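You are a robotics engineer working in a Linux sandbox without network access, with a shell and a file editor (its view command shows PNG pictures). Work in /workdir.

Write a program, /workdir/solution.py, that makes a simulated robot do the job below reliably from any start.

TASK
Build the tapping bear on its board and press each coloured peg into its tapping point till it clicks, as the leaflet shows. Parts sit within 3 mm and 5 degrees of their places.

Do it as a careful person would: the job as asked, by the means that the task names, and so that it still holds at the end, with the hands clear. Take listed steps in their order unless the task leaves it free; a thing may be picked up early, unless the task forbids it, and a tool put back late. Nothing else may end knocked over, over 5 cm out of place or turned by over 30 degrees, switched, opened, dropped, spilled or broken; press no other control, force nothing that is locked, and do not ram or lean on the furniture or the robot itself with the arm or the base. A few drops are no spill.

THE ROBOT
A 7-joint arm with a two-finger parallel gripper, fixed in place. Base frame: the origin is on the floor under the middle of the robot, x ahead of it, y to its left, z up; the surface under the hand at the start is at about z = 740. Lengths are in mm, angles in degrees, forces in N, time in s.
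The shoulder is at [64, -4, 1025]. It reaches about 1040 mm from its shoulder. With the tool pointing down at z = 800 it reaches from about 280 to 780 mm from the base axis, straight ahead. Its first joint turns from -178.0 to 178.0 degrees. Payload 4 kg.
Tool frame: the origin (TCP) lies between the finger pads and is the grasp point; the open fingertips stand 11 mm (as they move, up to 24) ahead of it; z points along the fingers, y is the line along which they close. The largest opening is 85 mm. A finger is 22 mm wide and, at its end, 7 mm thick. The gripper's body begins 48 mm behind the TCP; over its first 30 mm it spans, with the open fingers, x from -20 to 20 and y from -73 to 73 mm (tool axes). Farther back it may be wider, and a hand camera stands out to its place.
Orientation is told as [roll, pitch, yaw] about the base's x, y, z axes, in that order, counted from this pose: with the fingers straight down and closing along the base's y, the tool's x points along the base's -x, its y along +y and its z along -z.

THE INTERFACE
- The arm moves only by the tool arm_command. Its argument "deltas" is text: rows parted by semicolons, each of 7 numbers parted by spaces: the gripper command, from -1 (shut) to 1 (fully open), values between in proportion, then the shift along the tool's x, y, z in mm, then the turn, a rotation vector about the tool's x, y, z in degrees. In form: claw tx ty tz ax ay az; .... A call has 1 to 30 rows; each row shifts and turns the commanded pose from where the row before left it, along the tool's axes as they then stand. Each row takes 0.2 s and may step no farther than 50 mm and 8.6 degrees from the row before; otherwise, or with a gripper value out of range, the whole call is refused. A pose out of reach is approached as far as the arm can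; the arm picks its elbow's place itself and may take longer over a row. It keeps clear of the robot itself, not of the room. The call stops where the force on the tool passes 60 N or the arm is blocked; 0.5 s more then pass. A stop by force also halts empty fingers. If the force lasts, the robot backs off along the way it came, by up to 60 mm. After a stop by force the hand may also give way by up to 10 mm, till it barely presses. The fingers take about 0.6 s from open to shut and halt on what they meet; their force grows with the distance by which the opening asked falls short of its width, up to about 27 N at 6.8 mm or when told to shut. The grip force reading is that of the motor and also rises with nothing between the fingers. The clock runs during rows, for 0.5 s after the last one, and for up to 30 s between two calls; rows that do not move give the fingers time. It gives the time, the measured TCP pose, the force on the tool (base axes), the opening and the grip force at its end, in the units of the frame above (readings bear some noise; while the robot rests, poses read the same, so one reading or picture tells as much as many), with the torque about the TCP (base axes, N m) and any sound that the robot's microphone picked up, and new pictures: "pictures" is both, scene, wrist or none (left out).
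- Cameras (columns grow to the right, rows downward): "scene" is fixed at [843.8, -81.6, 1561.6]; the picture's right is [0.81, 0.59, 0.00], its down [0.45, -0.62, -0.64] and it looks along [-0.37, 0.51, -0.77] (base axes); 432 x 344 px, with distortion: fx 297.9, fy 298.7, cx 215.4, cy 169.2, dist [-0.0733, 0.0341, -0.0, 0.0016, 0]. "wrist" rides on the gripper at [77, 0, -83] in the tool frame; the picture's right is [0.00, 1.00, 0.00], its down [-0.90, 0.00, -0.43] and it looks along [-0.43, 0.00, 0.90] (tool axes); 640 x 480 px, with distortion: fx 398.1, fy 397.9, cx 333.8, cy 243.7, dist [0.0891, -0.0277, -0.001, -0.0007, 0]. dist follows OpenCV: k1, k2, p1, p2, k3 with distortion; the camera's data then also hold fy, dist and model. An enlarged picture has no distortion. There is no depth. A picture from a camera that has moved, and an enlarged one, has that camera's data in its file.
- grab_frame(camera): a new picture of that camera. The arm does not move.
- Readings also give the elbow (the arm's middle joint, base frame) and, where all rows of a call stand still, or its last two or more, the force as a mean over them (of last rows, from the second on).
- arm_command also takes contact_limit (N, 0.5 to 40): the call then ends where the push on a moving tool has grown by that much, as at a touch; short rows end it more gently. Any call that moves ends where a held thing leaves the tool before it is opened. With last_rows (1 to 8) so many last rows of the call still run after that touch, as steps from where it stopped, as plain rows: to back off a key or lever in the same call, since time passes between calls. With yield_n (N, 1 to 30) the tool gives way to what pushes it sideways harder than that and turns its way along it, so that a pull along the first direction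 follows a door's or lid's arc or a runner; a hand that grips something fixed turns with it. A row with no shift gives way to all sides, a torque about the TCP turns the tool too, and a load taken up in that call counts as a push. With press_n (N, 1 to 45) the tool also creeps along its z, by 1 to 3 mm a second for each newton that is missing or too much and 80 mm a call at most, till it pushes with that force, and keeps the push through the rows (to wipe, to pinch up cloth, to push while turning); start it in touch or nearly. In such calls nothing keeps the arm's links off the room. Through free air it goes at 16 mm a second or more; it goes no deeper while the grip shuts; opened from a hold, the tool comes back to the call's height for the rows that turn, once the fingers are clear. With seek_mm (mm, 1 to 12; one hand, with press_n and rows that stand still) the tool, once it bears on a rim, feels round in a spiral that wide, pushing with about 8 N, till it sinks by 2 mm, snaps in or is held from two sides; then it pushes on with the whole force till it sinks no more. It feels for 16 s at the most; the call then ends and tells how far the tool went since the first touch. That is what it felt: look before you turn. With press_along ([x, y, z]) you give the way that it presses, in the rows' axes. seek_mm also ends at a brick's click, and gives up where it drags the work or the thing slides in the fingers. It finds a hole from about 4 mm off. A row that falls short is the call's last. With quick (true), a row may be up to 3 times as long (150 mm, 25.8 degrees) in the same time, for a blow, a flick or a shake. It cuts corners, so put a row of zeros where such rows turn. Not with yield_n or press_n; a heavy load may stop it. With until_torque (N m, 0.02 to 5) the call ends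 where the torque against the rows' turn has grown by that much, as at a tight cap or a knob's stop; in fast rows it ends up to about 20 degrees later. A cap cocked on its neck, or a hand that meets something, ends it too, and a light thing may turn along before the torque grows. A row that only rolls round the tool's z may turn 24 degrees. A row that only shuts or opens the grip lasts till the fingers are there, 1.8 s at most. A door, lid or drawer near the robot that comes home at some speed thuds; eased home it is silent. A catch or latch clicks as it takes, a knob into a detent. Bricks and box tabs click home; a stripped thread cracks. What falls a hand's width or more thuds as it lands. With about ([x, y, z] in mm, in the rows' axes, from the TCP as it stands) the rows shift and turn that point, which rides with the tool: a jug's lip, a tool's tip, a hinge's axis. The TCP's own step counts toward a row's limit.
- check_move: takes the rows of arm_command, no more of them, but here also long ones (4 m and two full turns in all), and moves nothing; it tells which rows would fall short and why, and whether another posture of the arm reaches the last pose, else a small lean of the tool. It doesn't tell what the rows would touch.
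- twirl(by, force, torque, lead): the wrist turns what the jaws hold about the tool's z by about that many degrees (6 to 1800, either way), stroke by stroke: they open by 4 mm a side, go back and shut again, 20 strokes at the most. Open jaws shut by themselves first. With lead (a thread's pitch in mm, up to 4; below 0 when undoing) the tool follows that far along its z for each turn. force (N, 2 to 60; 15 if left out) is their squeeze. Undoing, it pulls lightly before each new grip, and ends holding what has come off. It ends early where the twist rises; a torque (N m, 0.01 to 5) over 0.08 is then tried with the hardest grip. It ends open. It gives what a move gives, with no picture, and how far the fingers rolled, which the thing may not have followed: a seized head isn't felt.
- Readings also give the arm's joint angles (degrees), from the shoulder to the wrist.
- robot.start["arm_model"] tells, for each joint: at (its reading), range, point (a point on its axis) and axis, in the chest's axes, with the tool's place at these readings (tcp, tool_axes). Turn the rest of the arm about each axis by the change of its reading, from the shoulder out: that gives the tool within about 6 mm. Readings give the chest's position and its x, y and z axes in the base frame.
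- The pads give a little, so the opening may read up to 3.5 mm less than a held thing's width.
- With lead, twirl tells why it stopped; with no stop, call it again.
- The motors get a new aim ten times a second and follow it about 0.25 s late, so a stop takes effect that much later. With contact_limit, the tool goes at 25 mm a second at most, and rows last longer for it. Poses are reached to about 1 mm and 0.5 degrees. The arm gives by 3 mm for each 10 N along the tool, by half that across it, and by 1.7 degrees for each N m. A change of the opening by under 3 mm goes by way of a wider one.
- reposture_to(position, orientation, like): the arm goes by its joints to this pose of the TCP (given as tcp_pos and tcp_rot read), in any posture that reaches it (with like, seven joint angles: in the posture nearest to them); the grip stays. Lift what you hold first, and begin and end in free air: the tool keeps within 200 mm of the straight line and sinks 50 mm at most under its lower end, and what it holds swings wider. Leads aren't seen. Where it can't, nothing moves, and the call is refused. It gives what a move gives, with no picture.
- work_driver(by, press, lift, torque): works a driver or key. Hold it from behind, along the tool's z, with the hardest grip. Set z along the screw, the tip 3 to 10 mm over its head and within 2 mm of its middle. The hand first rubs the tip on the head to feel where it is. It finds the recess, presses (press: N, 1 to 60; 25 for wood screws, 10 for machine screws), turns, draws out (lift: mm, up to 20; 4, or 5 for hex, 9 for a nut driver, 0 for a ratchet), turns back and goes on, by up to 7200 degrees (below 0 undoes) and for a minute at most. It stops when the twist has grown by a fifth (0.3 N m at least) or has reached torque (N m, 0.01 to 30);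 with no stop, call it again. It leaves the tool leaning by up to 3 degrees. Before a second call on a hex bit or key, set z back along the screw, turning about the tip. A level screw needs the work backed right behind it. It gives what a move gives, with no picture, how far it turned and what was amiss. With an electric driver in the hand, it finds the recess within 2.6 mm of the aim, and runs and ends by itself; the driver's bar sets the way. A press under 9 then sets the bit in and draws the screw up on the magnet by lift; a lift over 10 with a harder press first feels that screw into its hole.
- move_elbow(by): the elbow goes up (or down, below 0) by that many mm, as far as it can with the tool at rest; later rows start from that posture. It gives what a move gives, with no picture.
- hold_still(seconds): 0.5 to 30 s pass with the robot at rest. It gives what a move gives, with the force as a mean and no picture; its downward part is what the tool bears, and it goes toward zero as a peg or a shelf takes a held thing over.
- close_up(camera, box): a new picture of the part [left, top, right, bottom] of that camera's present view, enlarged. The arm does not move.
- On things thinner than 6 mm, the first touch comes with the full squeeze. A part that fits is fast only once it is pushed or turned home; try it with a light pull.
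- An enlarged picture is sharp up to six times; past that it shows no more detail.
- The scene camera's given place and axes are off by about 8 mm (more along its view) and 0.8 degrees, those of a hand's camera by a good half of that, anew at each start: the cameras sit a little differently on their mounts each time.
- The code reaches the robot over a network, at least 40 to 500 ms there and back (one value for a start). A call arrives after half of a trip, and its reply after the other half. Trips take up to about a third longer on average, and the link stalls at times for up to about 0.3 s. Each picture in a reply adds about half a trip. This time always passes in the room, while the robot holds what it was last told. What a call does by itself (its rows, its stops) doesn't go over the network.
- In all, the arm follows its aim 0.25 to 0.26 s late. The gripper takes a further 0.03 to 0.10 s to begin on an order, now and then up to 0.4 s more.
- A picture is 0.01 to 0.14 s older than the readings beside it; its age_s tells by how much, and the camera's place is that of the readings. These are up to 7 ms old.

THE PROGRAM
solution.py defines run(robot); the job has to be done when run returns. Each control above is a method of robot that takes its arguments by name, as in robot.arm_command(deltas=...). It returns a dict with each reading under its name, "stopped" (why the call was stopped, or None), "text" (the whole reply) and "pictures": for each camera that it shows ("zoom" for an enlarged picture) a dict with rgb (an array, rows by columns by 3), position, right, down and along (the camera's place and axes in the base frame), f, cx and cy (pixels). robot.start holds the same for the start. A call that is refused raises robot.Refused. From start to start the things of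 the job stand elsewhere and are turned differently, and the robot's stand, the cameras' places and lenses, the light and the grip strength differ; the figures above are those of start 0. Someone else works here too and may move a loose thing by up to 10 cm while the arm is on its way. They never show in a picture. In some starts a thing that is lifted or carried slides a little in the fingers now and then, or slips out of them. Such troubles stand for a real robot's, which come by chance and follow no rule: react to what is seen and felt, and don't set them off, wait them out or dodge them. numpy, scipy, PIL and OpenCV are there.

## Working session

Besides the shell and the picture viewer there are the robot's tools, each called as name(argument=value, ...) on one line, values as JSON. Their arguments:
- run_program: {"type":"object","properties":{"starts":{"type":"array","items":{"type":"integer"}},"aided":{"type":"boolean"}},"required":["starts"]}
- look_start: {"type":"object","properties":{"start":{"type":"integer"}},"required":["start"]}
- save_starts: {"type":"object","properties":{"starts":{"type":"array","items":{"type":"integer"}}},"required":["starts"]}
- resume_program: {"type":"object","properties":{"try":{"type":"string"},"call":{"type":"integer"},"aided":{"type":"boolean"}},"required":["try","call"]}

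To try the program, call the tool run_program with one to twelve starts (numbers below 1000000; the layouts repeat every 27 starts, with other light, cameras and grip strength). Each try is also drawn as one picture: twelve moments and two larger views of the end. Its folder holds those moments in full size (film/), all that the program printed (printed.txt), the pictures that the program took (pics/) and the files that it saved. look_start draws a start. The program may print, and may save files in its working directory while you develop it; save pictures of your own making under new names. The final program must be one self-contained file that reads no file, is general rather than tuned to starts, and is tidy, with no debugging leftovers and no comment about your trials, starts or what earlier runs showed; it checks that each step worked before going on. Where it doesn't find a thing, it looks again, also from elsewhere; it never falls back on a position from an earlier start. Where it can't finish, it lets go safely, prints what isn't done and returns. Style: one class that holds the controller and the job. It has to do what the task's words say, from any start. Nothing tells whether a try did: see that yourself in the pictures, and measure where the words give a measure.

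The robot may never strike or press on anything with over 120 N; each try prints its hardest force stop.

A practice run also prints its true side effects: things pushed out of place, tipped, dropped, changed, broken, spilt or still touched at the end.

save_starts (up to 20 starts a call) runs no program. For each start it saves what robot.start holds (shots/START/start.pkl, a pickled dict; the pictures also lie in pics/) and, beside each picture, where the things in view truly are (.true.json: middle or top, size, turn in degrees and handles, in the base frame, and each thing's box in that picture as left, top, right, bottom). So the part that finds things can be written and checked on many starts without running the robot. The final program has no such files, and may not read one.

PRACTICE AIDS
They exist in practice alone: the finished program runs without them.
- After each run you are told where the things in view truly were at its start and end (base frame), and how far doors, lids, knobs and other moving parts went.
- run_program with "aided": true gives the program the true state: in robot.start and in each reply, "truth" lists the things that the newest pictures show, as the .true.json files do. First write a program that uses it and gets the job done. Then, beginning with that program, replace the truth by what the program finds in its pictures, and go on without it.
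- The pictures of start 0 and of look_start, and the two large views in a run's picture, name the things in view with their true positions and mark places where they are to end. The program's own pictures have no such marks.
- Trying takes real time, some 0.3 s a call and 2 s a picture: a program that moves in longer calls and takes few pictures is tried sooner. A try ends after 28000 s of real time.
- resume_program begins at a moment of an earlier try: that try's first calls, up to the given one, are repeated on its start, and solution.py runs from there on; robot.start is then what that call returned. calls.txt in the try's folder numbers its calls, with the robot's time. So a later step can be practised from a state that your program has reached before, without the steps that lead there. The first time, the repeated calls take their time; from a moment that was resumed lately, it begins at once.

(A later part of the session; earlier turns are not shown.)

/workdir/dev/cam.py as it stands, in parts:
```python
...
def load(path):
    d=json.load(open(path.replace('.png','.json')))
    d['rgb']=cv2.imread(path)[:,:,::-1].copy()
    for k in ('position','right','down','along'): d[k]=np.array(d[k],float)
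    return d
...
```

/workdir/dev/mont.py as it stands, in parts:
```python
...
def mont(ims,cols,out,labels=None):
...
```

View /workdir/dev/m1.png

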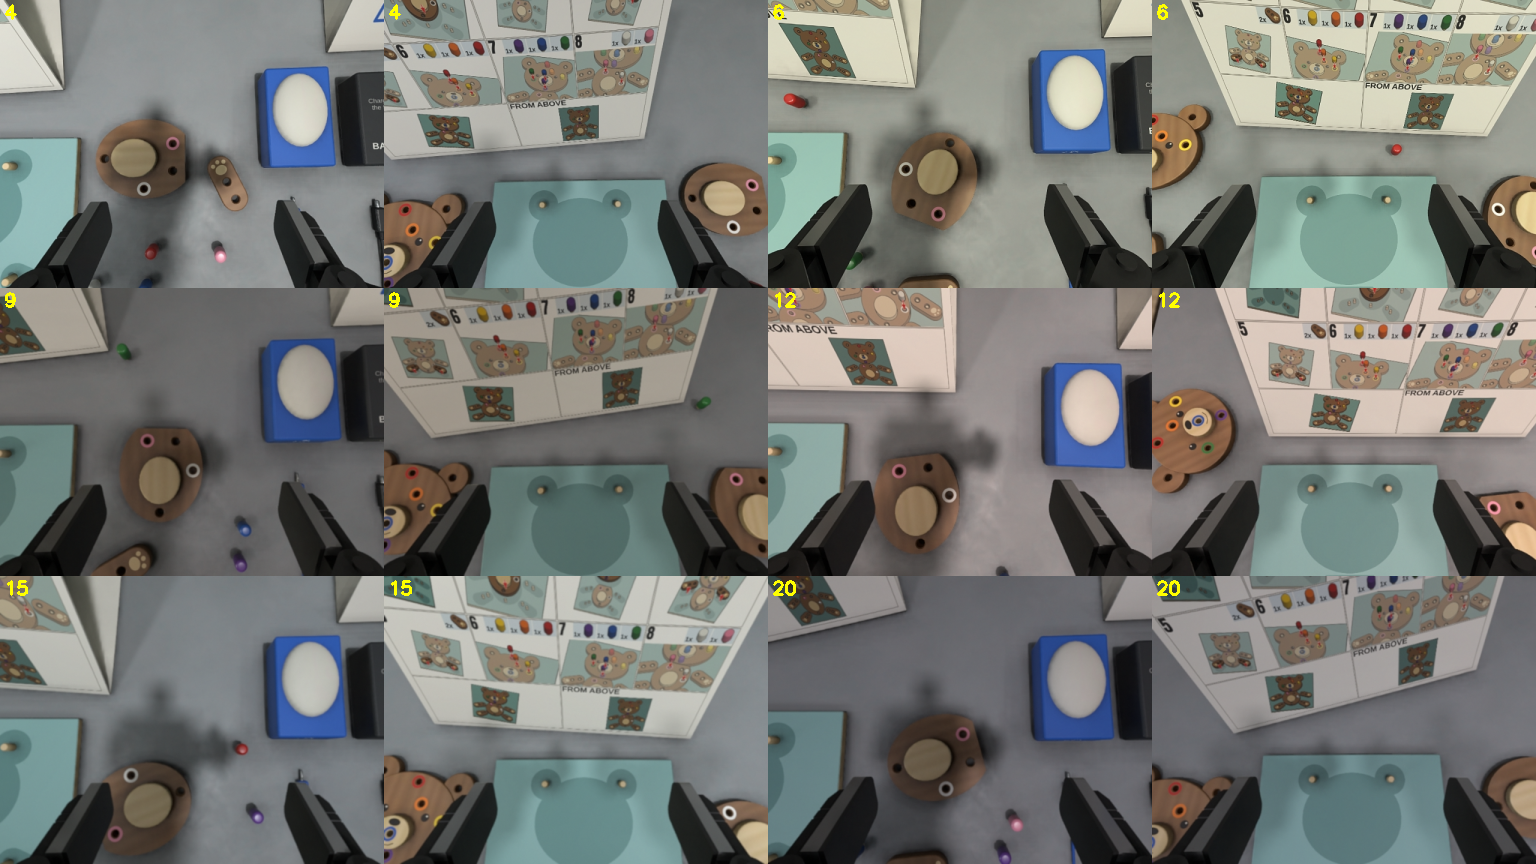

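```bash
cd /workdir && ls -la . src dev runs && cat src/a_geometry.py && cat src/b_kit.py
```

```text
.:
total 36
drwxr-xr-x  8 agent agent 4096 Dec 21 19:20 .
drwxr-xr-x 22 root  root  4096 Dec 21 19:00 ..
drwxr-xr-x  2 agent agent 4096 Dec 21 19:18 dev
drwxr-xr-x  2 agent agent 4096 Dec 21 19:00 pics
drwxr-xr-x 20 agent agent 4096 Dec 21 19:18 runs
drwxr-xr-x 32 agent agent 4096 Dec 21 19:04 shots
-rw-r--r--  1 agent agent 3063 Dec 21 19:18 solution.py
drwxr-xr-x  2 agent agent 4096 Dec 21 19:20 src
drwxr-xr-x  3 agent agent 4096 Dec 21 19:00 start0

dev:
total 5436
drwxr-xr-x 2 agent agent    4096 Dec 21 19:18 .
drwxr-xr-x 8 agent agent    4096 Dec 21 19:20 ..
-rw-r--r-- 1 agent agent    8848 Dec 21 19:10 ba.py
-rw-r--r-- 1 agent agent    2081 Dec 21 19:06 base.py
-rw-r--r-- 1 agent agent    1633 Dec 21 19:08 cam.py
-rw-r--r-- 1 agent agent     918 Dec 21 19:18 hand.py
-rw-r--r-- 1 agent agent 1698173 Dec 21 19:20 m1.png
-rw-r--r-- 1 agent agent 1270792 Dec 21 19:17 m2.png
-rw-r--r-- 1 agent agent  859083 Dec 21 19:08 m3.png
-rw-r--r-- 1 agent agent 1691129 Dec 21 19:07 m4.png
-rw-r--r-- 1 agent agent     427 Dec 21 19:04 mont.py
-rw-r--r-- 1 agent agent    4012 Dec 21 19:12 p.pkl

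runs:
total 80
drwxr-xr-x 20 agent agent 4096 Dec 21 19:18 .
drwxr-xr-x  8 agent agent 4096 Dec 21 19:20 ..
drwxr-xr-x  3 agent agent 4096 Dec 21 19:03 002_start1
drwxr-xr-x  4 agent agent 4096 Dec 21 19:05 004_start0
drwxr-xr-x  4 agent agent 4096 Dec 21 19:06 005_start0
drwxr-xr-x  4 agent agent 4096 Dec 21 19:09 006_start0
drwxr-xr-x  4 agent agent 4096 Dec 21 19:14 007_start1
drwxr-xr-x  4 agent agent 4096 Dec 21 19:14 007_start12
drwxr-xr-x  4 agent agent 4096 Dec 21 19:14 007_start14
drwxr-xr-x  4 agent agent 4096 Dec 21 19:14 007_start15
drwxr-xr-x  4 agent agent 4096 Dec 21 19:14 007_start17
drwxr-xr-x  4 agent agent 4096 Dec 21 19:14 007_start20
drwxr-xr-x  4 agent agent 4096 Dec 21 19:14 007_start25
drwxr-xr-x  4 agent agent 4096 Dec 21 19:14 007_start3
drwxr-xr-x  4 agent agent 4096 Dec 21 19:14 007_start4
drwxr-xr-x  4 agent agent 4096 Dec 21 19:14 007_start6
drwxr-xr-x  4 agent agent 4096 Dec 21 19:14 007_start8
drwxr-xr-x  4 agent agent 4096 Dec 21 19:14 007_start9
drwxr-xr-x  4 agent agent 4096 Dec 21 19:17 008_start0
drwxr-xr-x  4 agent agent 4096 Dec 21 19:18 009_start0

src:
total 20
drwxr-xr-x 2 agent agent 4096 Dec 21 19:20 .
drwxr-xr-x 8 agent agent 4096 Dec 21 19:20 ..
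-rw-r--r-- 1 agent agent 4033 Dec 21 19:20 a_geometry.py
-rw-r--r-- 1 agent agent 6480 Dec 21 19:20 b_kit.py
"""Builds the tapping bear on its board and presses the eight pegs home.

The hand camera is calibrated on the board. Every thing is found and tracked by fitting its edges
in the pictures, also while it is held. Grasps are chosen against a height map of the table and the
arm's reach; what cannot go to its place in one move is first set down in a better pose.
"""
from itertools import product
from types import SimpleNamespace

import cv2
import numpy as np
from scipy.spatial.transform import Rotation


# ---------------------------------------------------------------------------------------------
# Poses are 4 x 4 matrices; lengths are in mm and angles in degrees.
# ---------------------------------------------------------------------------------------------

def frame(x=0.0, y=0.0, z=0.0, yaw=0.0, pitch=0.0, roll=0.0):
    (ca, cb, cc), (sa, sb, sc) = (f(np.radians([yaw, pitch, roll])) for f in (np.cos, np.sin))
    return np.array([[ca * cb, ca * sb * sc - sa * cc, ca * sb * cc + sa * sc, x],
                     [sa * cb, sa * sb * sc + ca * cc, sa * sb * cc - ca * sc, y],
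                     [-sb, cb * sc, cb * cc, z],
                     [0.0, 0.0, 0.0, 1.0]])


FINGERS_DOWN = np.diag([-1.0, 1.0, -1.0, 1.0])


def inverse(pose):
    out = np.eye(4)
    out[:3, :3] = pose[:3, :3].T
    out[:3, 3] = -pose[:3, :3].T @ pose[:3, 3]
    return out


def apply(pose, points):
    return np.asarray(points, float) @ pose[:3, :3].T + pose[:3, 3]


def raised(pose, height):
    return frame(z=height) @ pose


def nudged(pose, step, axes):
    """The pose shifted by step[:3] and turned about its own origin by step[3:], along given axes."""
    out = pose.copy()
    out[:3, :3] = cv2.Rodrigues(axes @ np.radians(step[3:]))[0] @ pose[:3, :3]
    out[:3, 3] += axes @ step[:3]
    return out


def heading(vector):
    return np.degrees(np.arctan2(vector[1], vector[0]))


def wrap(angle):
    return (angle + 180.0) % 360.0 - 180.0


def lean(pose):
    """The angle of the pose's z axis from the vertical."""
    return np.degrees(np.arccos(np.clip(pose[2, 2], -1.0, 1.0)))


def gap(a, b):
    """The level distance between two poses."""
    return np.linalg.norm(a[:2, 3] - b[:2, 3])


def turn_between(a, b):
    return np.degrees(np.arccos(np.clip((np.trace(a[:3, :3].T @ b[:3, :3]) - 1) / 2, -1.0, 1.0)))


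def unit(vectors):
    return vectors / (np.linalg.norm(vectors, axis=-1, keepdims=True) + 1e-9)


def oval(x, y, a, b=None, start=0.0, end=360.0):
    t = np.radians(np.linspace(start, end, 48, endpoint=end - start < 360))
    return np.c_[x + a * np.cos(t), y + (b or a) * np.sin(t)]


def oblong(a, b):
    return np.array([[-a, -b], [a, -b], [a, b], [-a, b]], float)


def hull(points):
    return cv2.convexHull(np.asarray(points, np.float32))[:, 0].astype(float)


def moved(pose, outline, z=0.0):
    return apply(pose, np.c_[outline, np.full(len(outline), z)])


def inside(outline, points, margin=0.0):
    """Which points lie in a convex, counter-clockwise outline that has grown by the margin."""
    along = unit(np.roll(outline, -1, 0) - outline)
    outward = np.c_[along[:, 1], -along[:, 0]]
    return (points @ outward.T - (outline * outward).sum(1)).max(-1) < margin


def walk(outline, spacing):
    """Evenly spaced points on a closed outline (further columns ride along), with outward normals."""
    ring = np.vstack([outline, outline[:1]])
    run = np.r_[0.0, np.cumsum(np.linalg.norm(np.diff(ring[:, :2], axis=0), axis=1))]
    count = max(8, int(run[-1] / spacing))
    at = (np.arange(count) + 0.5) * run[-1] / count
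    points = np.stack([np.interp(at, run, column) for column in ring.T], 1)
    along = unit(np.diff(ring[:, :2], axis=0))[np.searchsorted(run, at) - 1]
    return points, np.c_[along[:, 1], -along[:, 0]]


def paint(canvas, outline, value):
    cv2.fillConvexPoly(canvas, np.round(np.clip(outline, -2e4, 2e4) * 16).astype(np.int32), value, shift=4)


def disc(radius):
    return cv2.getStructuringElement(cv2.MORPH_ELLIPSE, (2 * int(radius) + 1,) * 2)


# ---------------------------------------------------------------------------------------------
# The kit. A flat part is a stack of convex faces (outline, height, colour, is it a raised solid).
# ---------------------------------------------------------------------------------------------

PAINT = dict(grey=(115, 115, 112), brown=(130, 92, 66), cream=(190, 160, 110), teal=(112, 146, 136),
             shade=(85, 115, 106), hole=(45, 32, 24), black=(48, 48, 45), paper=(185, 182, 172),
             red=(135, 30, 30), orange=(195, 100, 45), yellow=(195, 160, 45), green=(42, 92, 45),
             blue=(50, 78, 140), purple=(88, 52, 110), pink=(185, 105, 120), white=(185, 180, 170))
BOARD_TOP, PART_TOP, KNOB_TOP = 14.0, 16.0, 28.0
PEG_RADIUS, PEG_LENGTH, STEM_RADIUS, STEM_LENGTH = 7.5, 30.0, 4.0, 10.0

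# The places on the board and the tapping points in their parts, both in the leaflet's order.
PLACES = [('body', frame(0.2, -56.7, BOARD_TOP)), ('head', frame(0.0, 74.85, BOARD_TOP)),
          ('arm', frame(92.45, -30.05, BOARD_TOP, -24.9)), ('arm', frame(-92.55, -30.05, BOARD_TOP, 204.9)),
          ('leg', frame(79.85, -115.7, BOARD_TOP, -34.6)), ('leg', frame(-79.95, -115.7, BOARD_TOP, 214.6))]
POINTS = dict(red=('head', (-0.05, 42.9, PART_TOP)), orange=('head', (17.1, 14.6, PART_TOP)),
              yellow=('head', (54.5, -2.6, PART_TOP)), green=('head', (-42.45, -20.8, PART_TOP)),
              purple=('head', (0.0, -57.55, PART_TOP)), blue=('head', (0.0, -27.8, KNOB_TOP)),
              pink=('body', (-20.15, 44.55, PART_TOP)), white=('body', (42.6, 5.35, PART_TOP)))
HOLES = dict(body=[(17.7, 43.6), (-0.5, -49.7)], head=[(58.4, 45.95), (-58.4, 45.95)],
             arm=[(-24.0, 0.0), (2.15, 0.0)], leg=[(-21.9, 0.0), (-0.8, 0.0)],
             block=list(product((-54.0, -18.0, 18.0, 54.0), (-19.7, 19.7))))


def tone(rgb):
    """Colours as log chroma (two channels) and log brightness: light and shade only shift the last."""
    logs = np.log(np.asarray(rgb, np.float32) + 8)
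    return logs @ np.array([[1, 0, 0.2], [-1, -1, 0.2], [0, 1, 0.2]], np.float32)


TONES = {name: tone(rgb) for name, rgb in PAINT.items()}


def faces_of(kind):
    def holes(z):
        return [(oval(x, y, 5.4), z, 'hole', False) for x, y in HOLES[kind]]

    def rings(z):
        return [(oval(x, y, radius), z, colour, False)
                for name, (part, (x, y, height)) in POINTS.items() if (part, height) == (kind, z)
                for radius, colour in ((9.25, name), (5.7, 'hole' if z == PART_TOP else 'cream'))]

    def paw(x):
        return [(outline, PART_TOP, 'cream', False) for outline in
                (oval(x, 0, 6.65, 8.2), oval(x + 12.05, 0, 2.9), oval(x + 9, 8.1, 2.9), oval(x + 9, -8.1, 2.9))]

    if kind == 'body':
        return ([(oval(0, 6.6, 55.2, 68.0, 126.5, 413.5), 15.3, 'brown', True)] + holes(15.3) + rings(PART_TOP)
                + [(oval(0, -7.1, 25.9, 29.9), 27.1, 'cream', True)])
    if kind == 'head':
        return ([(oval(x, y, 22.9), 12.6, 'brown', True) for x, y in HOLES[kind]] + holes(12.6)
                + [(oval(0, -6.3, 72.2, 62.3), 15.1, 'brown', True)] + rings(PART_TOP)
                + [(oval(x, -1.6, 5.5), PART_TOP, 'black', False) for x in (-30.35, 30.35)]
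                + [(oval(0, -25.75, 23.8, 20.8), 27.1, 'cream', True)] + rings(KNOB_TOP)
                + [(oval(0, -12.7, 8.0, 4.65), KNOB_TOP, 'black', False)])
    if kind == 'arm':
        return [(hull([*oval(-22, 0, 18), *oval(22, 0, 18)]), 15.1, 'brown', True)] + holes(15.3) + paw(20.35)
    if kind == 'leg':
        return ([(hull([*oval(-21.7, 0, 18.1), *oval(17.5, 0, 22.6, 24.7)]), 15.1, 'brown', True)]
                + holes(15.3) + paw(17.85))
    if kind == 'block':
        return [(oblong(70, 35), PART_TOP, 'cream', True)] + holes(15.3)
    shades = [moved(place, outline)[:, :2] for part, place in PLACES
              for outline, z, _, solid in faces_of(part) if solid and z < PART_TOP]
    dowels = [point for part, place in PLACES for point in moved(place, HOLES[part])]
    return ([(oblong(138, 158), BOARD_TOP, 'teal', True)]
            + [(outline, BOARD_TOP, 'shade', False) for outline in shades]
            + [(oval(x, y, 4.2), KNOB_TOP - 0.2, 'cream', True) for x, y, _ in dowels])


def model_of(kind):
    """A flat part's visible edges, with the colour step at each, and a small plan view of it."""
    faces = faces_of(kind)
    edges = []
    for index, (outline, z, colour, solid) in enumerate(faces):
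        points, normals = walk(outline, np.clip(np.ptp(outline) / 9, 2.5, 7.0))
        beside = np.tile(TONES['grey'], (len(points), 1))
        shown = np.ones(len(points), bool)
        for other, (cover, _, other_colour, _) in enumerate(faces):
            if other < index:
                beside[inside(cover, points + normals * 0.7)] = TONES[other_colour]
            elif other > index:
                shown &= ~inside(cover, points, 0.7)
        step = TONES[colour] - beside
        shown &= np.linalg.norm(step, axis=1) > 0.05
        ones = np.ones(len(points))
        edges.append(np.c_[points, z * ones, normals, 0 * ones, step, solid * ones][shown])
    edges = np.vstack(edges)
    half = np.abs(edges[:, :2]).max(0)
    cell = 5.0 if kind == 'board' else 2.5
    cells = np.ceil(half / cell).astype(int) + 2
    plan = np.tile(TONES['grey'], (cells[1] * 8, cells[0] * 8, 1))
    for outline, _, colour, _ in faces:
        paint(plan, (outline / cell + cells) * 4 - 0.5, TONES[colour].tolist())
    return SimpleNamespace(solids=[(outline, np.ceil(z + 0.1)) for outline, z, _, solid in faces if solid],
                           faces=faces, points=edges[:, :3], normals=edges[:, 3:6], steps=edges[:, 6:9],
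                           rim=edges[:, 9] > 0, cell=cell, top=faces[0][1],
                           plan=cv2.resize(plan, None, fx=0.25, fy=0.25, interpolation=cv2.INTER_AREA))


def lathe(*profile):
    return np.vstack([np.c_[oval(0, 0, radius), np.full(48, z)] for radius, z in profile])


MODELS = {kind: model_of(kind) for kind in ('board', 'body', 'head', 'arm', 'leg', 'block')}

# A peg's origin is the middle of its cap, and its z axis points from the stem to the cap.
CAP_HALF = (PEG_LENGTH - STEM_LENGTH) / 2
PEG_FOOT = CAP_HALF + STEM_LENGTH
CAP = lathe((PEG_RADIUS, -CAP_HALF), (PEG_RADIUS, CAP_HALF - 3.0), (6.8, CAP_HALF - 1.0), (4.8, CAP_HALF))
STEM = lathe((STEM_RADIUS - 0.7, -PEG_FOOT), (STEM_RADIUS, 1.0 - PEG_FOOT), (STEM_RADIUS, -CAP_HALF))
```

```bash
cd /workdir && cat dev/base.py dev/cam.py dev/mont.py && cat solution.py && cat shots/0/pics/*scene*.true.json | head -c 5000; ls shots/0 shots/0/pics
```

```text
import numpy as np, cv2, json, pickle, time
from scipy.spatial.transform import Rotation as Rot
DOWN=np.diag([-1.,1.,-1.])
def rmat(rpy): return Rot.from_euler('xyz',rpy,degrees=True).as_matrix()@DOWN
def rz(a): return Rot.from_euler('z',a,degrees=True).as_matrix()
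def ori(yaw,pitch=0,roll=0): return rmat([roll,pitch,yaw])
class B:
    def __init__(s,robot):
        s.r=robot; s.last=robot.start; s.sync(); s.g=1.0
    def rows(s,p,R,step=45,ang=8,p0=None,R0=None):
        p0=s.p if p0 is None else p0; R0=s.R if R0 is None else R0
        rv=Rot.from_matrix(R0.T@R).as_rotvec(degrees=True)
        n=int(max(1,np.ceil(np.linalg.norm(p-p0)/step),np.ceil(np.linalg.norm(rv)/ang)))
        out=[];Rc=R0
        for i in range(n):
            out.append([s.g,*(Rc.T@(p-p0)/n),*(rv/n)])
            Rc=Rc@Rot.from_rotvec(rv/n,degrees=True).as_matrix()
        return out
    def send(s,rows,**k):
        r=s.r.arm_command(deltas='; '.join(' '.join(f'{v:.3f}' for v in row) for row in rows),**k)
        s.last=r
        return r
    def go(s,p,R=None,step=45,ang=8,**k):
        p=np.array(p,float);R=s.R if R is None else R
        rows=s.rows(p,R,step,ang)
        pic=k.pop('pictures','none')
        while rows:
            r=s.send(rows[:30],pictures=pic if len(rows)<=30 else 'none',**k);rows=rows[30:]
            if r['stopped']: break
        s.p=p;s.R=R
        print('go',np.round(p,1),'->',r['tcp_pos'],r['tcp_rot'],r['force'],r['stopped'],r['joint angles'],r['time'])
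        if r['stopped'] or np.linalg.norm(p-r['tcp_pos'])>4: print(r['text']); s.sync()
        return r
    def sync(s):
        s.p=np.array(s.last['tcp_pos'],float);s.R=rmat(s.last['tcp_rot'])
    def grip(s,w,n=1,**k):
        s.g=w/42.5-1
        r=s.send([[s.g,0,0,0,0,0,0]]*n,**k)
        print('grip',w,r['grip_width'],r['grip_force'],r['tcp_pos'],r['force'],r['time'])
        return r
    def camgo(s,target,dist,yaw,pitch=0,**k):
        R=ori(yaw,pitch)
        along=R@np.array([-0.43,0,0.903])
        c=np.array(target)-dist*along
        return s.go(c-R@np.array([77,0,-83.]),R,**k)
import numpy as np, cv2, json
from scipy.spatial.transform import Rotation as Rot
def load(path):
    d=json.load(open(path.replace('.png','.json')))
    d['rgb']=cv2.imread(path)[:,:,::-1].copy()
    for k in ('position','right','down','along'): d[k]=np.array(d[k],float)
    return d
def proj(d,P,corr=None):
    R=np.array([d['right'],d['down'],d['along']]).T;c=d['position']
    if corr is not None:
        c=c+R@corr[:3];R=R@Rot.from_rotvec(corr[3:6],degrees=True).as_matrix()
    q=(P-c)@R
    x=q[...,0]/q[...,2];y=q[...,1]/q[...,2]
    k1,k2,p1,p2,k3=d.get('dist',[0]*5)
    r2=x*x+y*y;s=1+k1*r2+k2*r2*r2
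    u=x*s+2*p1*x*y+p2*(r2+2*x*x);v=y*s+p1*(r2+2*y*y)+2*p2*x*y
    return np.stack([d['f']*u+d['cx'],d.get('fy',d['f'])*v+d['cy']],-1)
def ortho(d,c,yaw,z,half,s,corr=None,grid=10):
    n=int(2*half*s)
    a=(np.arange(n)-n/2)/s
    X,Y=np.meshgrid(a,-a)
    co,si=np.cos(np.radians(yaw)),np.sin(np.radians(yaw))
    P=np.stack([c[0]+co*X-si*Y,c[1]+si*X+co*Y,np.full_like(X,z)],-1)
    uv=proj(d,P,corr).astype(np.float32)
    im=cv2.remap(d['rgb'][:,:,::-1],uv[...,0],uv[...,1],cv2.INTER_CUBIC)
    if grid:
        o=im.copy()
        for g in range(-(int(half)//grid)*grid,int(half)+1,grid):
            p=int(n/2+g*s)
            col=(0,255,255) if g==0 else (255,255,255)
            cv2.line(o,(p,0),(p,n),col,1);cv2.line(o,(0,p),(n,p),col,1)
        im=cv2.addWeighted(im,.8,o,.2,0)
        for g in range(-(int(half)//(2*grid))*2*grid,int(half)+1,2*grid):
            p=int(n/2+g*s)
            cv2.putText(im,str(g),(p-10,12),0,.4,(0,255,255),1);cv2.putText(im,str(-g),(0,p+4),0,.4,(0,255,255),1)
    return im
import cv2,numpy as np,sys
def mont(ims,cols,out,labels=None):
    h=max(i.shape[0] for i in ims);w=max(i.shape[1] for i in ims)
    rows=(len(ims)+cols-1)//cols
    M=np.zeros((rows*h,cols*w,3),np.uint8)
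    for k,i in enumerate(ims):
        i=i.copy()
        if labels: cv2.putText(i,str(labels[k]),(4,18),0,0.6,(0,255,255),2)
        M[k//cols*h:k//cols*h+i.shape[0],k%cols*w:k%cols*w+i.shape[1]]=i
    cv2.imwrite(out,M)
import numpy as np, cv2, json, pickle, time
from scipy.spatial.transform import Rotation as Rot
DOWN=np.diag([-1.,1.,-1.])
def rmat(rpy): return Rot.from_euler('xyz',rpy,degrees=True).as_matrix()@DOWN
def rz(a): return Rot.from_euler('z',a,degrees=True).as_matrix()
def ori(yaw,pitch=0,roll=0): return rmat([roll,pitch,yaw])
class B:
    def __init__(s,robot):
        s.r=robot; s.last=robot.start; s.sync(); s.g=1.0
    def rows(s,p,R,step=45,ang=8,p0=None,R0=None):
        p0=s.p if p0 is None else p0; R0=s.R if R0 is None else R0
        rv=Rot.from_matrix(R0.T@R).as_rotvec(degrees=True)
        n=int(max(1,np.ceil(np.linalg.norm(p-p0)/step),np.ceil(np.linalg.norm(rv)/ang)))
        out=[];Rc=R0
        for i in range(n):
            out.append([s.g,*(Rc.T@(p-p0)/n),*(rv/n)])
            Rc=Rc@Rot.from_rotvec(rv/n,degrees=True).as_matrix()
        return out
    def send(s,rows,**k):
        r=s.r.arm_command(deltas='; '.join(' '.join(f'{v:.3f}' for v in row) for row in rows),**k)
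        s.last=r
        return r
    def go(s,p,R=None,step=45,ang=8,**k):
        p=np.array(p,float);R=s.R if R is None else R
        rows=s.rows(p,R,step,ang)
        pic=k.pop('pictures','none')
        while rows:
            r=s.send(rows[:30],pictures=pic if len(rows)<=30 else 'none',**k);rows=rows[30:]
            if r['stopped']: break
        s.p=p;s.R=R
        print('go',np.round(p,1),'->',r['tcp_pos'],r['tcp_rot'],r['force'],r['stopped'],r['joint angles'],r['time'])
        if r['stopped'] or np.linalg.norm(p-r['tcp_pos'])>4: print(r['text']); s.sync()
        return r
    def sync(s):
        s.p=np.array(s.last['tcp_pos'],float);s.R=rmat(s.last['tcp_rot'])
    def grip(s,w,n=1,**k):
        s.g=w/42.5-1
        r=s.send([[s.g,0,0,0,0,0,0]]*n,**k)
        print('grip',w,r['grip_width'],r['grip_force'],r['tcp_pos'],r['force'],r['time'])
        return r
    def camgo(s,target,dist,yaw,pitch=0,**k):
        R=ori(yaw,pitch)
        along=R@np.array([-0.43,0,0.903])
        c=np.array(target)-dist*along
        return s.go(c-R@np.array([77,0,-83.]),R,**k)
def run(robot):
    b=B(robot)
    def szoom():
        r=b.send([[b.g,0,0,0,0,0,0]]*2)
        c=robot.start['pictures']['scene'];q=b.p-75*b.R[:,2]-c['position'];u=c['cx']+c['f']*(q@c['right'])/(q@c['along']);v=c['cy']+c['f']*(q@c['down'])/(q@c['along'])
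        z=robot.close_up(camera='scene',box=[int(u-76),int(v-60),int(u+76),int(v+60)])
        log.append((r['tcp_pos'],r['tcp_rot'],r['grip_width'],z['pictures']['zoom']))
    log=[]
    c=robot.start['pictures']['scene']
    P=np.array([640,200,1180.]);d=P-c['position']+[0,0,50];d/=np.linalg.norm(d)
    z=np.array([0,0,-1.]);z=z-d*(z@d);z/=np.linalg.norm(z)
    y=-d;R=np.array([np.cross(y,z),y,z]).T
    rpy=Rot.from_matrix(R@DOWN).as_euler('xyz',degrees=True);print(rpy)
    P=np.array([560,130,1150.])
    b.go([450,200,1100],ori(-90,0));b.go(P,R);szoom()
    b.grip(20);szoom()
    b.go(P,R@rz(-90));szoom();b.grip(50);szoom();b.grip(85);szoom()
    b.go(P,R@rz(-45));szoom()
    pickle.dump(log,open('log.pkl','wb'))
{"time_s": 0.0, "things": [{"name": "bear board", "centre": [476.0, 464.0, 754.0], "size": [276.0, 316.0, 28.0], "yaw": -41.0, "tilt": 0, "foot_top_z": [740.0, 768.0], "box": [177, 134, 284, 212]}, {"name": "bear body", "centre": [788.0, 384.0, 754.0], "size": [110.0, 121.0, 28.0], "yaw": -30.0, "tilt": 0, "foot_top_z": [740.0, 768.0], "box": [277, 215, 322, 253]}, {"name": "bear head", "centre": [343.0, 730.0, 754.0], "size": [162.0, 137.0, 28.0], "yaw": 158.0, "tilt": 0, "foot_top_z": [740.0, 768.0], "box": [215, 101, 256, 131]}, {"name": "bear arm", "centre": [608.0, 299.0, 748.0], "size": [80.0, 36.0, 16.0], "yaw": -26.0, "tilt": 0, "foot_top_z": [740.0, 756.0], "box": [222, 211, 242, 235]}, {"name": "bear arm", "centre": [291.0, 578.0, 748.0], "size": [80.0, 36.0, 16.0], "yaw": 138.0, "tilt": 0, "foot_top_z": [740.0, 756.0], "box": [200, 121, 211, 138]}, {"name": "bear leg", "centre": [228.0, 519.0, 748.0], "size": [80.0, 50.0, 16.0], "yaw": -128.0, "tilt": 0, "foot_top_z": [740.0, 756.0], "box": [172, 125, 194, 138]}, {"name": "bear leg", "centre": [157.0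, 625.0, 748.0], "size": [80.0, 50.0, 16.0], "yaw": 91.0, "tilt": 0, "foot_top_z": [740.0, 756.0], "box": [179, 103, 195, 117]}, {"name": "red peg", "centre": [650.0, 147.0, 755.0], "size": [15.0, 15.0, 30.0], "yaw": -94.0, "tilt": 0, "foot_top_z": [740.0, 770.0], "box": [210, 266, 215, 273]}, {"name": "orange peg", "centre": [641.0, 104.0, 755.0], "size": [15.0, 15.0, 30.0], "yaw": -52.0, "tilt": 0, "foot_top_z": [740.0, 770.0], "box": [197, 277, 203, 284]}, {"name": "yellow peg", "centre": [696.0, 257.0, 755.0], "size": [15.0, 15.0, 30.0], "yaw": 5.0, "tilt": 0, "foot_top_z": [740.0, 770.0], "box": [246, 245, 252, 252]}, {"name": "green peg", "centre": [491.0, 200.0, 755.0], "size": [15.0, 15.0, 30.0], "yaw": 43.0, "tilt": 0, "foot_top_z": [740.0, 770.0], "box": [178, 221, 183, 229]}, {"name": "blue peg", "centre": [665.0, 227.0, 755.0], "size": [15.0, 15.0, 30.0], "yaw": -42.0, "tilt": 0, "foot_top_z": [740.0, 770.0], "box": [231, 247, 236, 254]}, {"name": "purple peg", "centre": [514.0, 174.0, 755.0], "size": [15.0, 15.0, 30.0], "yaw": 163.0, "tilt": 0, "foot_top_z": [740.0, 770.0], "box": [178, 232, 184, 239]}, {"name": "pink peg", "centre": [635.0, 63.0, 755.0], "size": [15.0, 15.0, 30.0], "yaw": -44.0, "tilt": 0, "foot_top_z": [740.0, 770.0], "box": [185, 287, 192, 295]}, {"name": "white peg", "centre": [705.0, 148.0, 755.0], "size": [15.0, 15.0, 30.0], "yaw": 161.0, "tilt": 0, "foot_top_z": [740.0, 770.0], "box": [226, 277, 232, 285]}, {"name": "peg block", "centre": [569.0, 209.0, 748.0], "size": [140.0, 70.0, 16.0], "yaw": -45.0, "tilt": 0, "foot_top_z": [740.0, 756.0], "box": [189, 215, 219, 263]}]}shots/0:
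pics
start.pkl

shots/0/pics:
000_scene.json
000_scene.png
000_scene.true.json
000_wrist.json
000_wrist.png
000_wrist.true.json
```

View /workdir/start0/pics/000_scene.png

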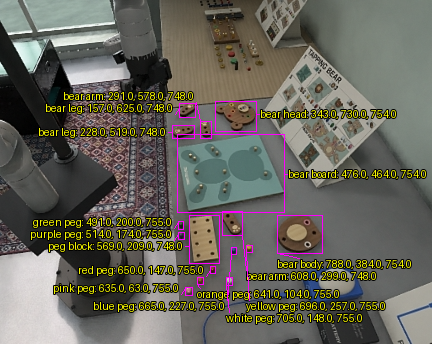

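```bash
cd /workdir && cat > /tmp/v.py <<'E'
import pickle,sys,cv2,numpy as np
sys.path.insert(0,'dev')
from mont import mont
st,log=pickle.load(open('runs/007_start14/log.pkl','rb'))
ims=[r['pictures']['wrist']['rgb'][:,:,::-1] for n,r in log]
ims.append(cv2.resize(st['pictures']['scene']['rgb'][:,:,::-1],(603,480)))
mont(ims,3,'dev/m1.png',[n for n,r in log]+['scene'])
print(log[0][1]['pictures']['wrist'].keys()); print(st.keys())
for n,r in log: print(n,r['tcp_pos'],r['tcp_rot'],r['joint angles'])
print(st['arm_model'])
E
python /tmp/v.py
```

```text
dict_keys(['position', 'right', 'down', 'along', 'f', 'cx', 'cy', 'fy', 'dist', 'model', 'age_s', 'rgb'])
dict_keys(['stopped', 'text', 'time', 'tcp_pos', 'tcp_rot', 'force', 'torque', 'grip_width', 'grip_force', 'joint angles', 'elbow', 'chest position', 'chest axes', 'truth', 'pictures', 'arm_model'])
board [415.2, 356.4, 966.7] [6.5, -7.5, 7.6] [18.6, 28.9, -39.4, 91.7, 22.4, 56.9, 124.3]
board [475.6, 402.3, 912.8] [3.8, 3.2, -81.9] [36.0, 40.2, -14.3, 74.9, 10.3, 61.1, 46.8]
board [482.7, 352.9, 908.9] [-9.7, -1.6, 128.2] [53.3, 34.0, 23.0, 89.0, -19.2, 50.9, -75.8]
board [462.5, 361.7, 1028.5] [-0.1, 22.2, -132.0] [39.0, 18.1, -1.5, 92.4, -3.5, 47.6, 9.6]
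left [232.0, 554.2, 1039.3] [-0.1, 22.2, -132.0] [78.6, 24.3, 0.3, 81.0, 13.1, 56.0, -35.9]
right [691.6, 167.8, 1048.4] [-0.1, 22.2, -132.0] [8.7, 35.8, 1.2, 59.8, -16.1, 67.9, 44.1]
far [772.0, 258.2, 969.2] [-0.2, 31.9, -132.4] [11.6, 48.1, -2.4, 55.7, -20.7, 51.2, 44.3]
leaflet [563.6, 474.3, 1023.3] [-0.2, 40.0, -132.4] [45.0, 29.5, 6.0, 85.1, -17.0, 26.5, 19.5]
{'at': [-1.43, 26.27, -37.52, 78.94, 15.88, 80.05, 144.07], 'range': [[-175.0, 175.0], [-126.0, 126.0], [-175.0, 175.0], [2.0, 145.0], [-175.0, 175.0], [-117.0, 117.0], [-175.0, 175.0]], 'point': [[60.0, 0.0, -128.4], [59.9, -5.4, 0.0], [152.8, -14.1, 188.6], [242.5, -11.3, 379.0], [405.4, 114.4, 344.8], [489.8, 175.7, 326.5], [489.8, 175.9, 159.0]], 'axis': [[0.0, 0.0, 1.0], [0.0249, 0.9997, 0.0], [-0.4425, 0.011, -0.8967], [-0.5261, 0.8065, 0.2696], [-0.7976, -0.578, 0.1725], [-0.5868, 0.8098, 0.0], [-0.0002, -0.0001, 1.0]], 'slides': [False, False, False, False, False, False, False], 'tcp': [489.8, 175.9, 17.0], 'tool_axes': [[-1.0, 0.0, -0.0002], [0.0, 1.0, 0.0001], [0.0002, 0.0001, -1.0]]}
```

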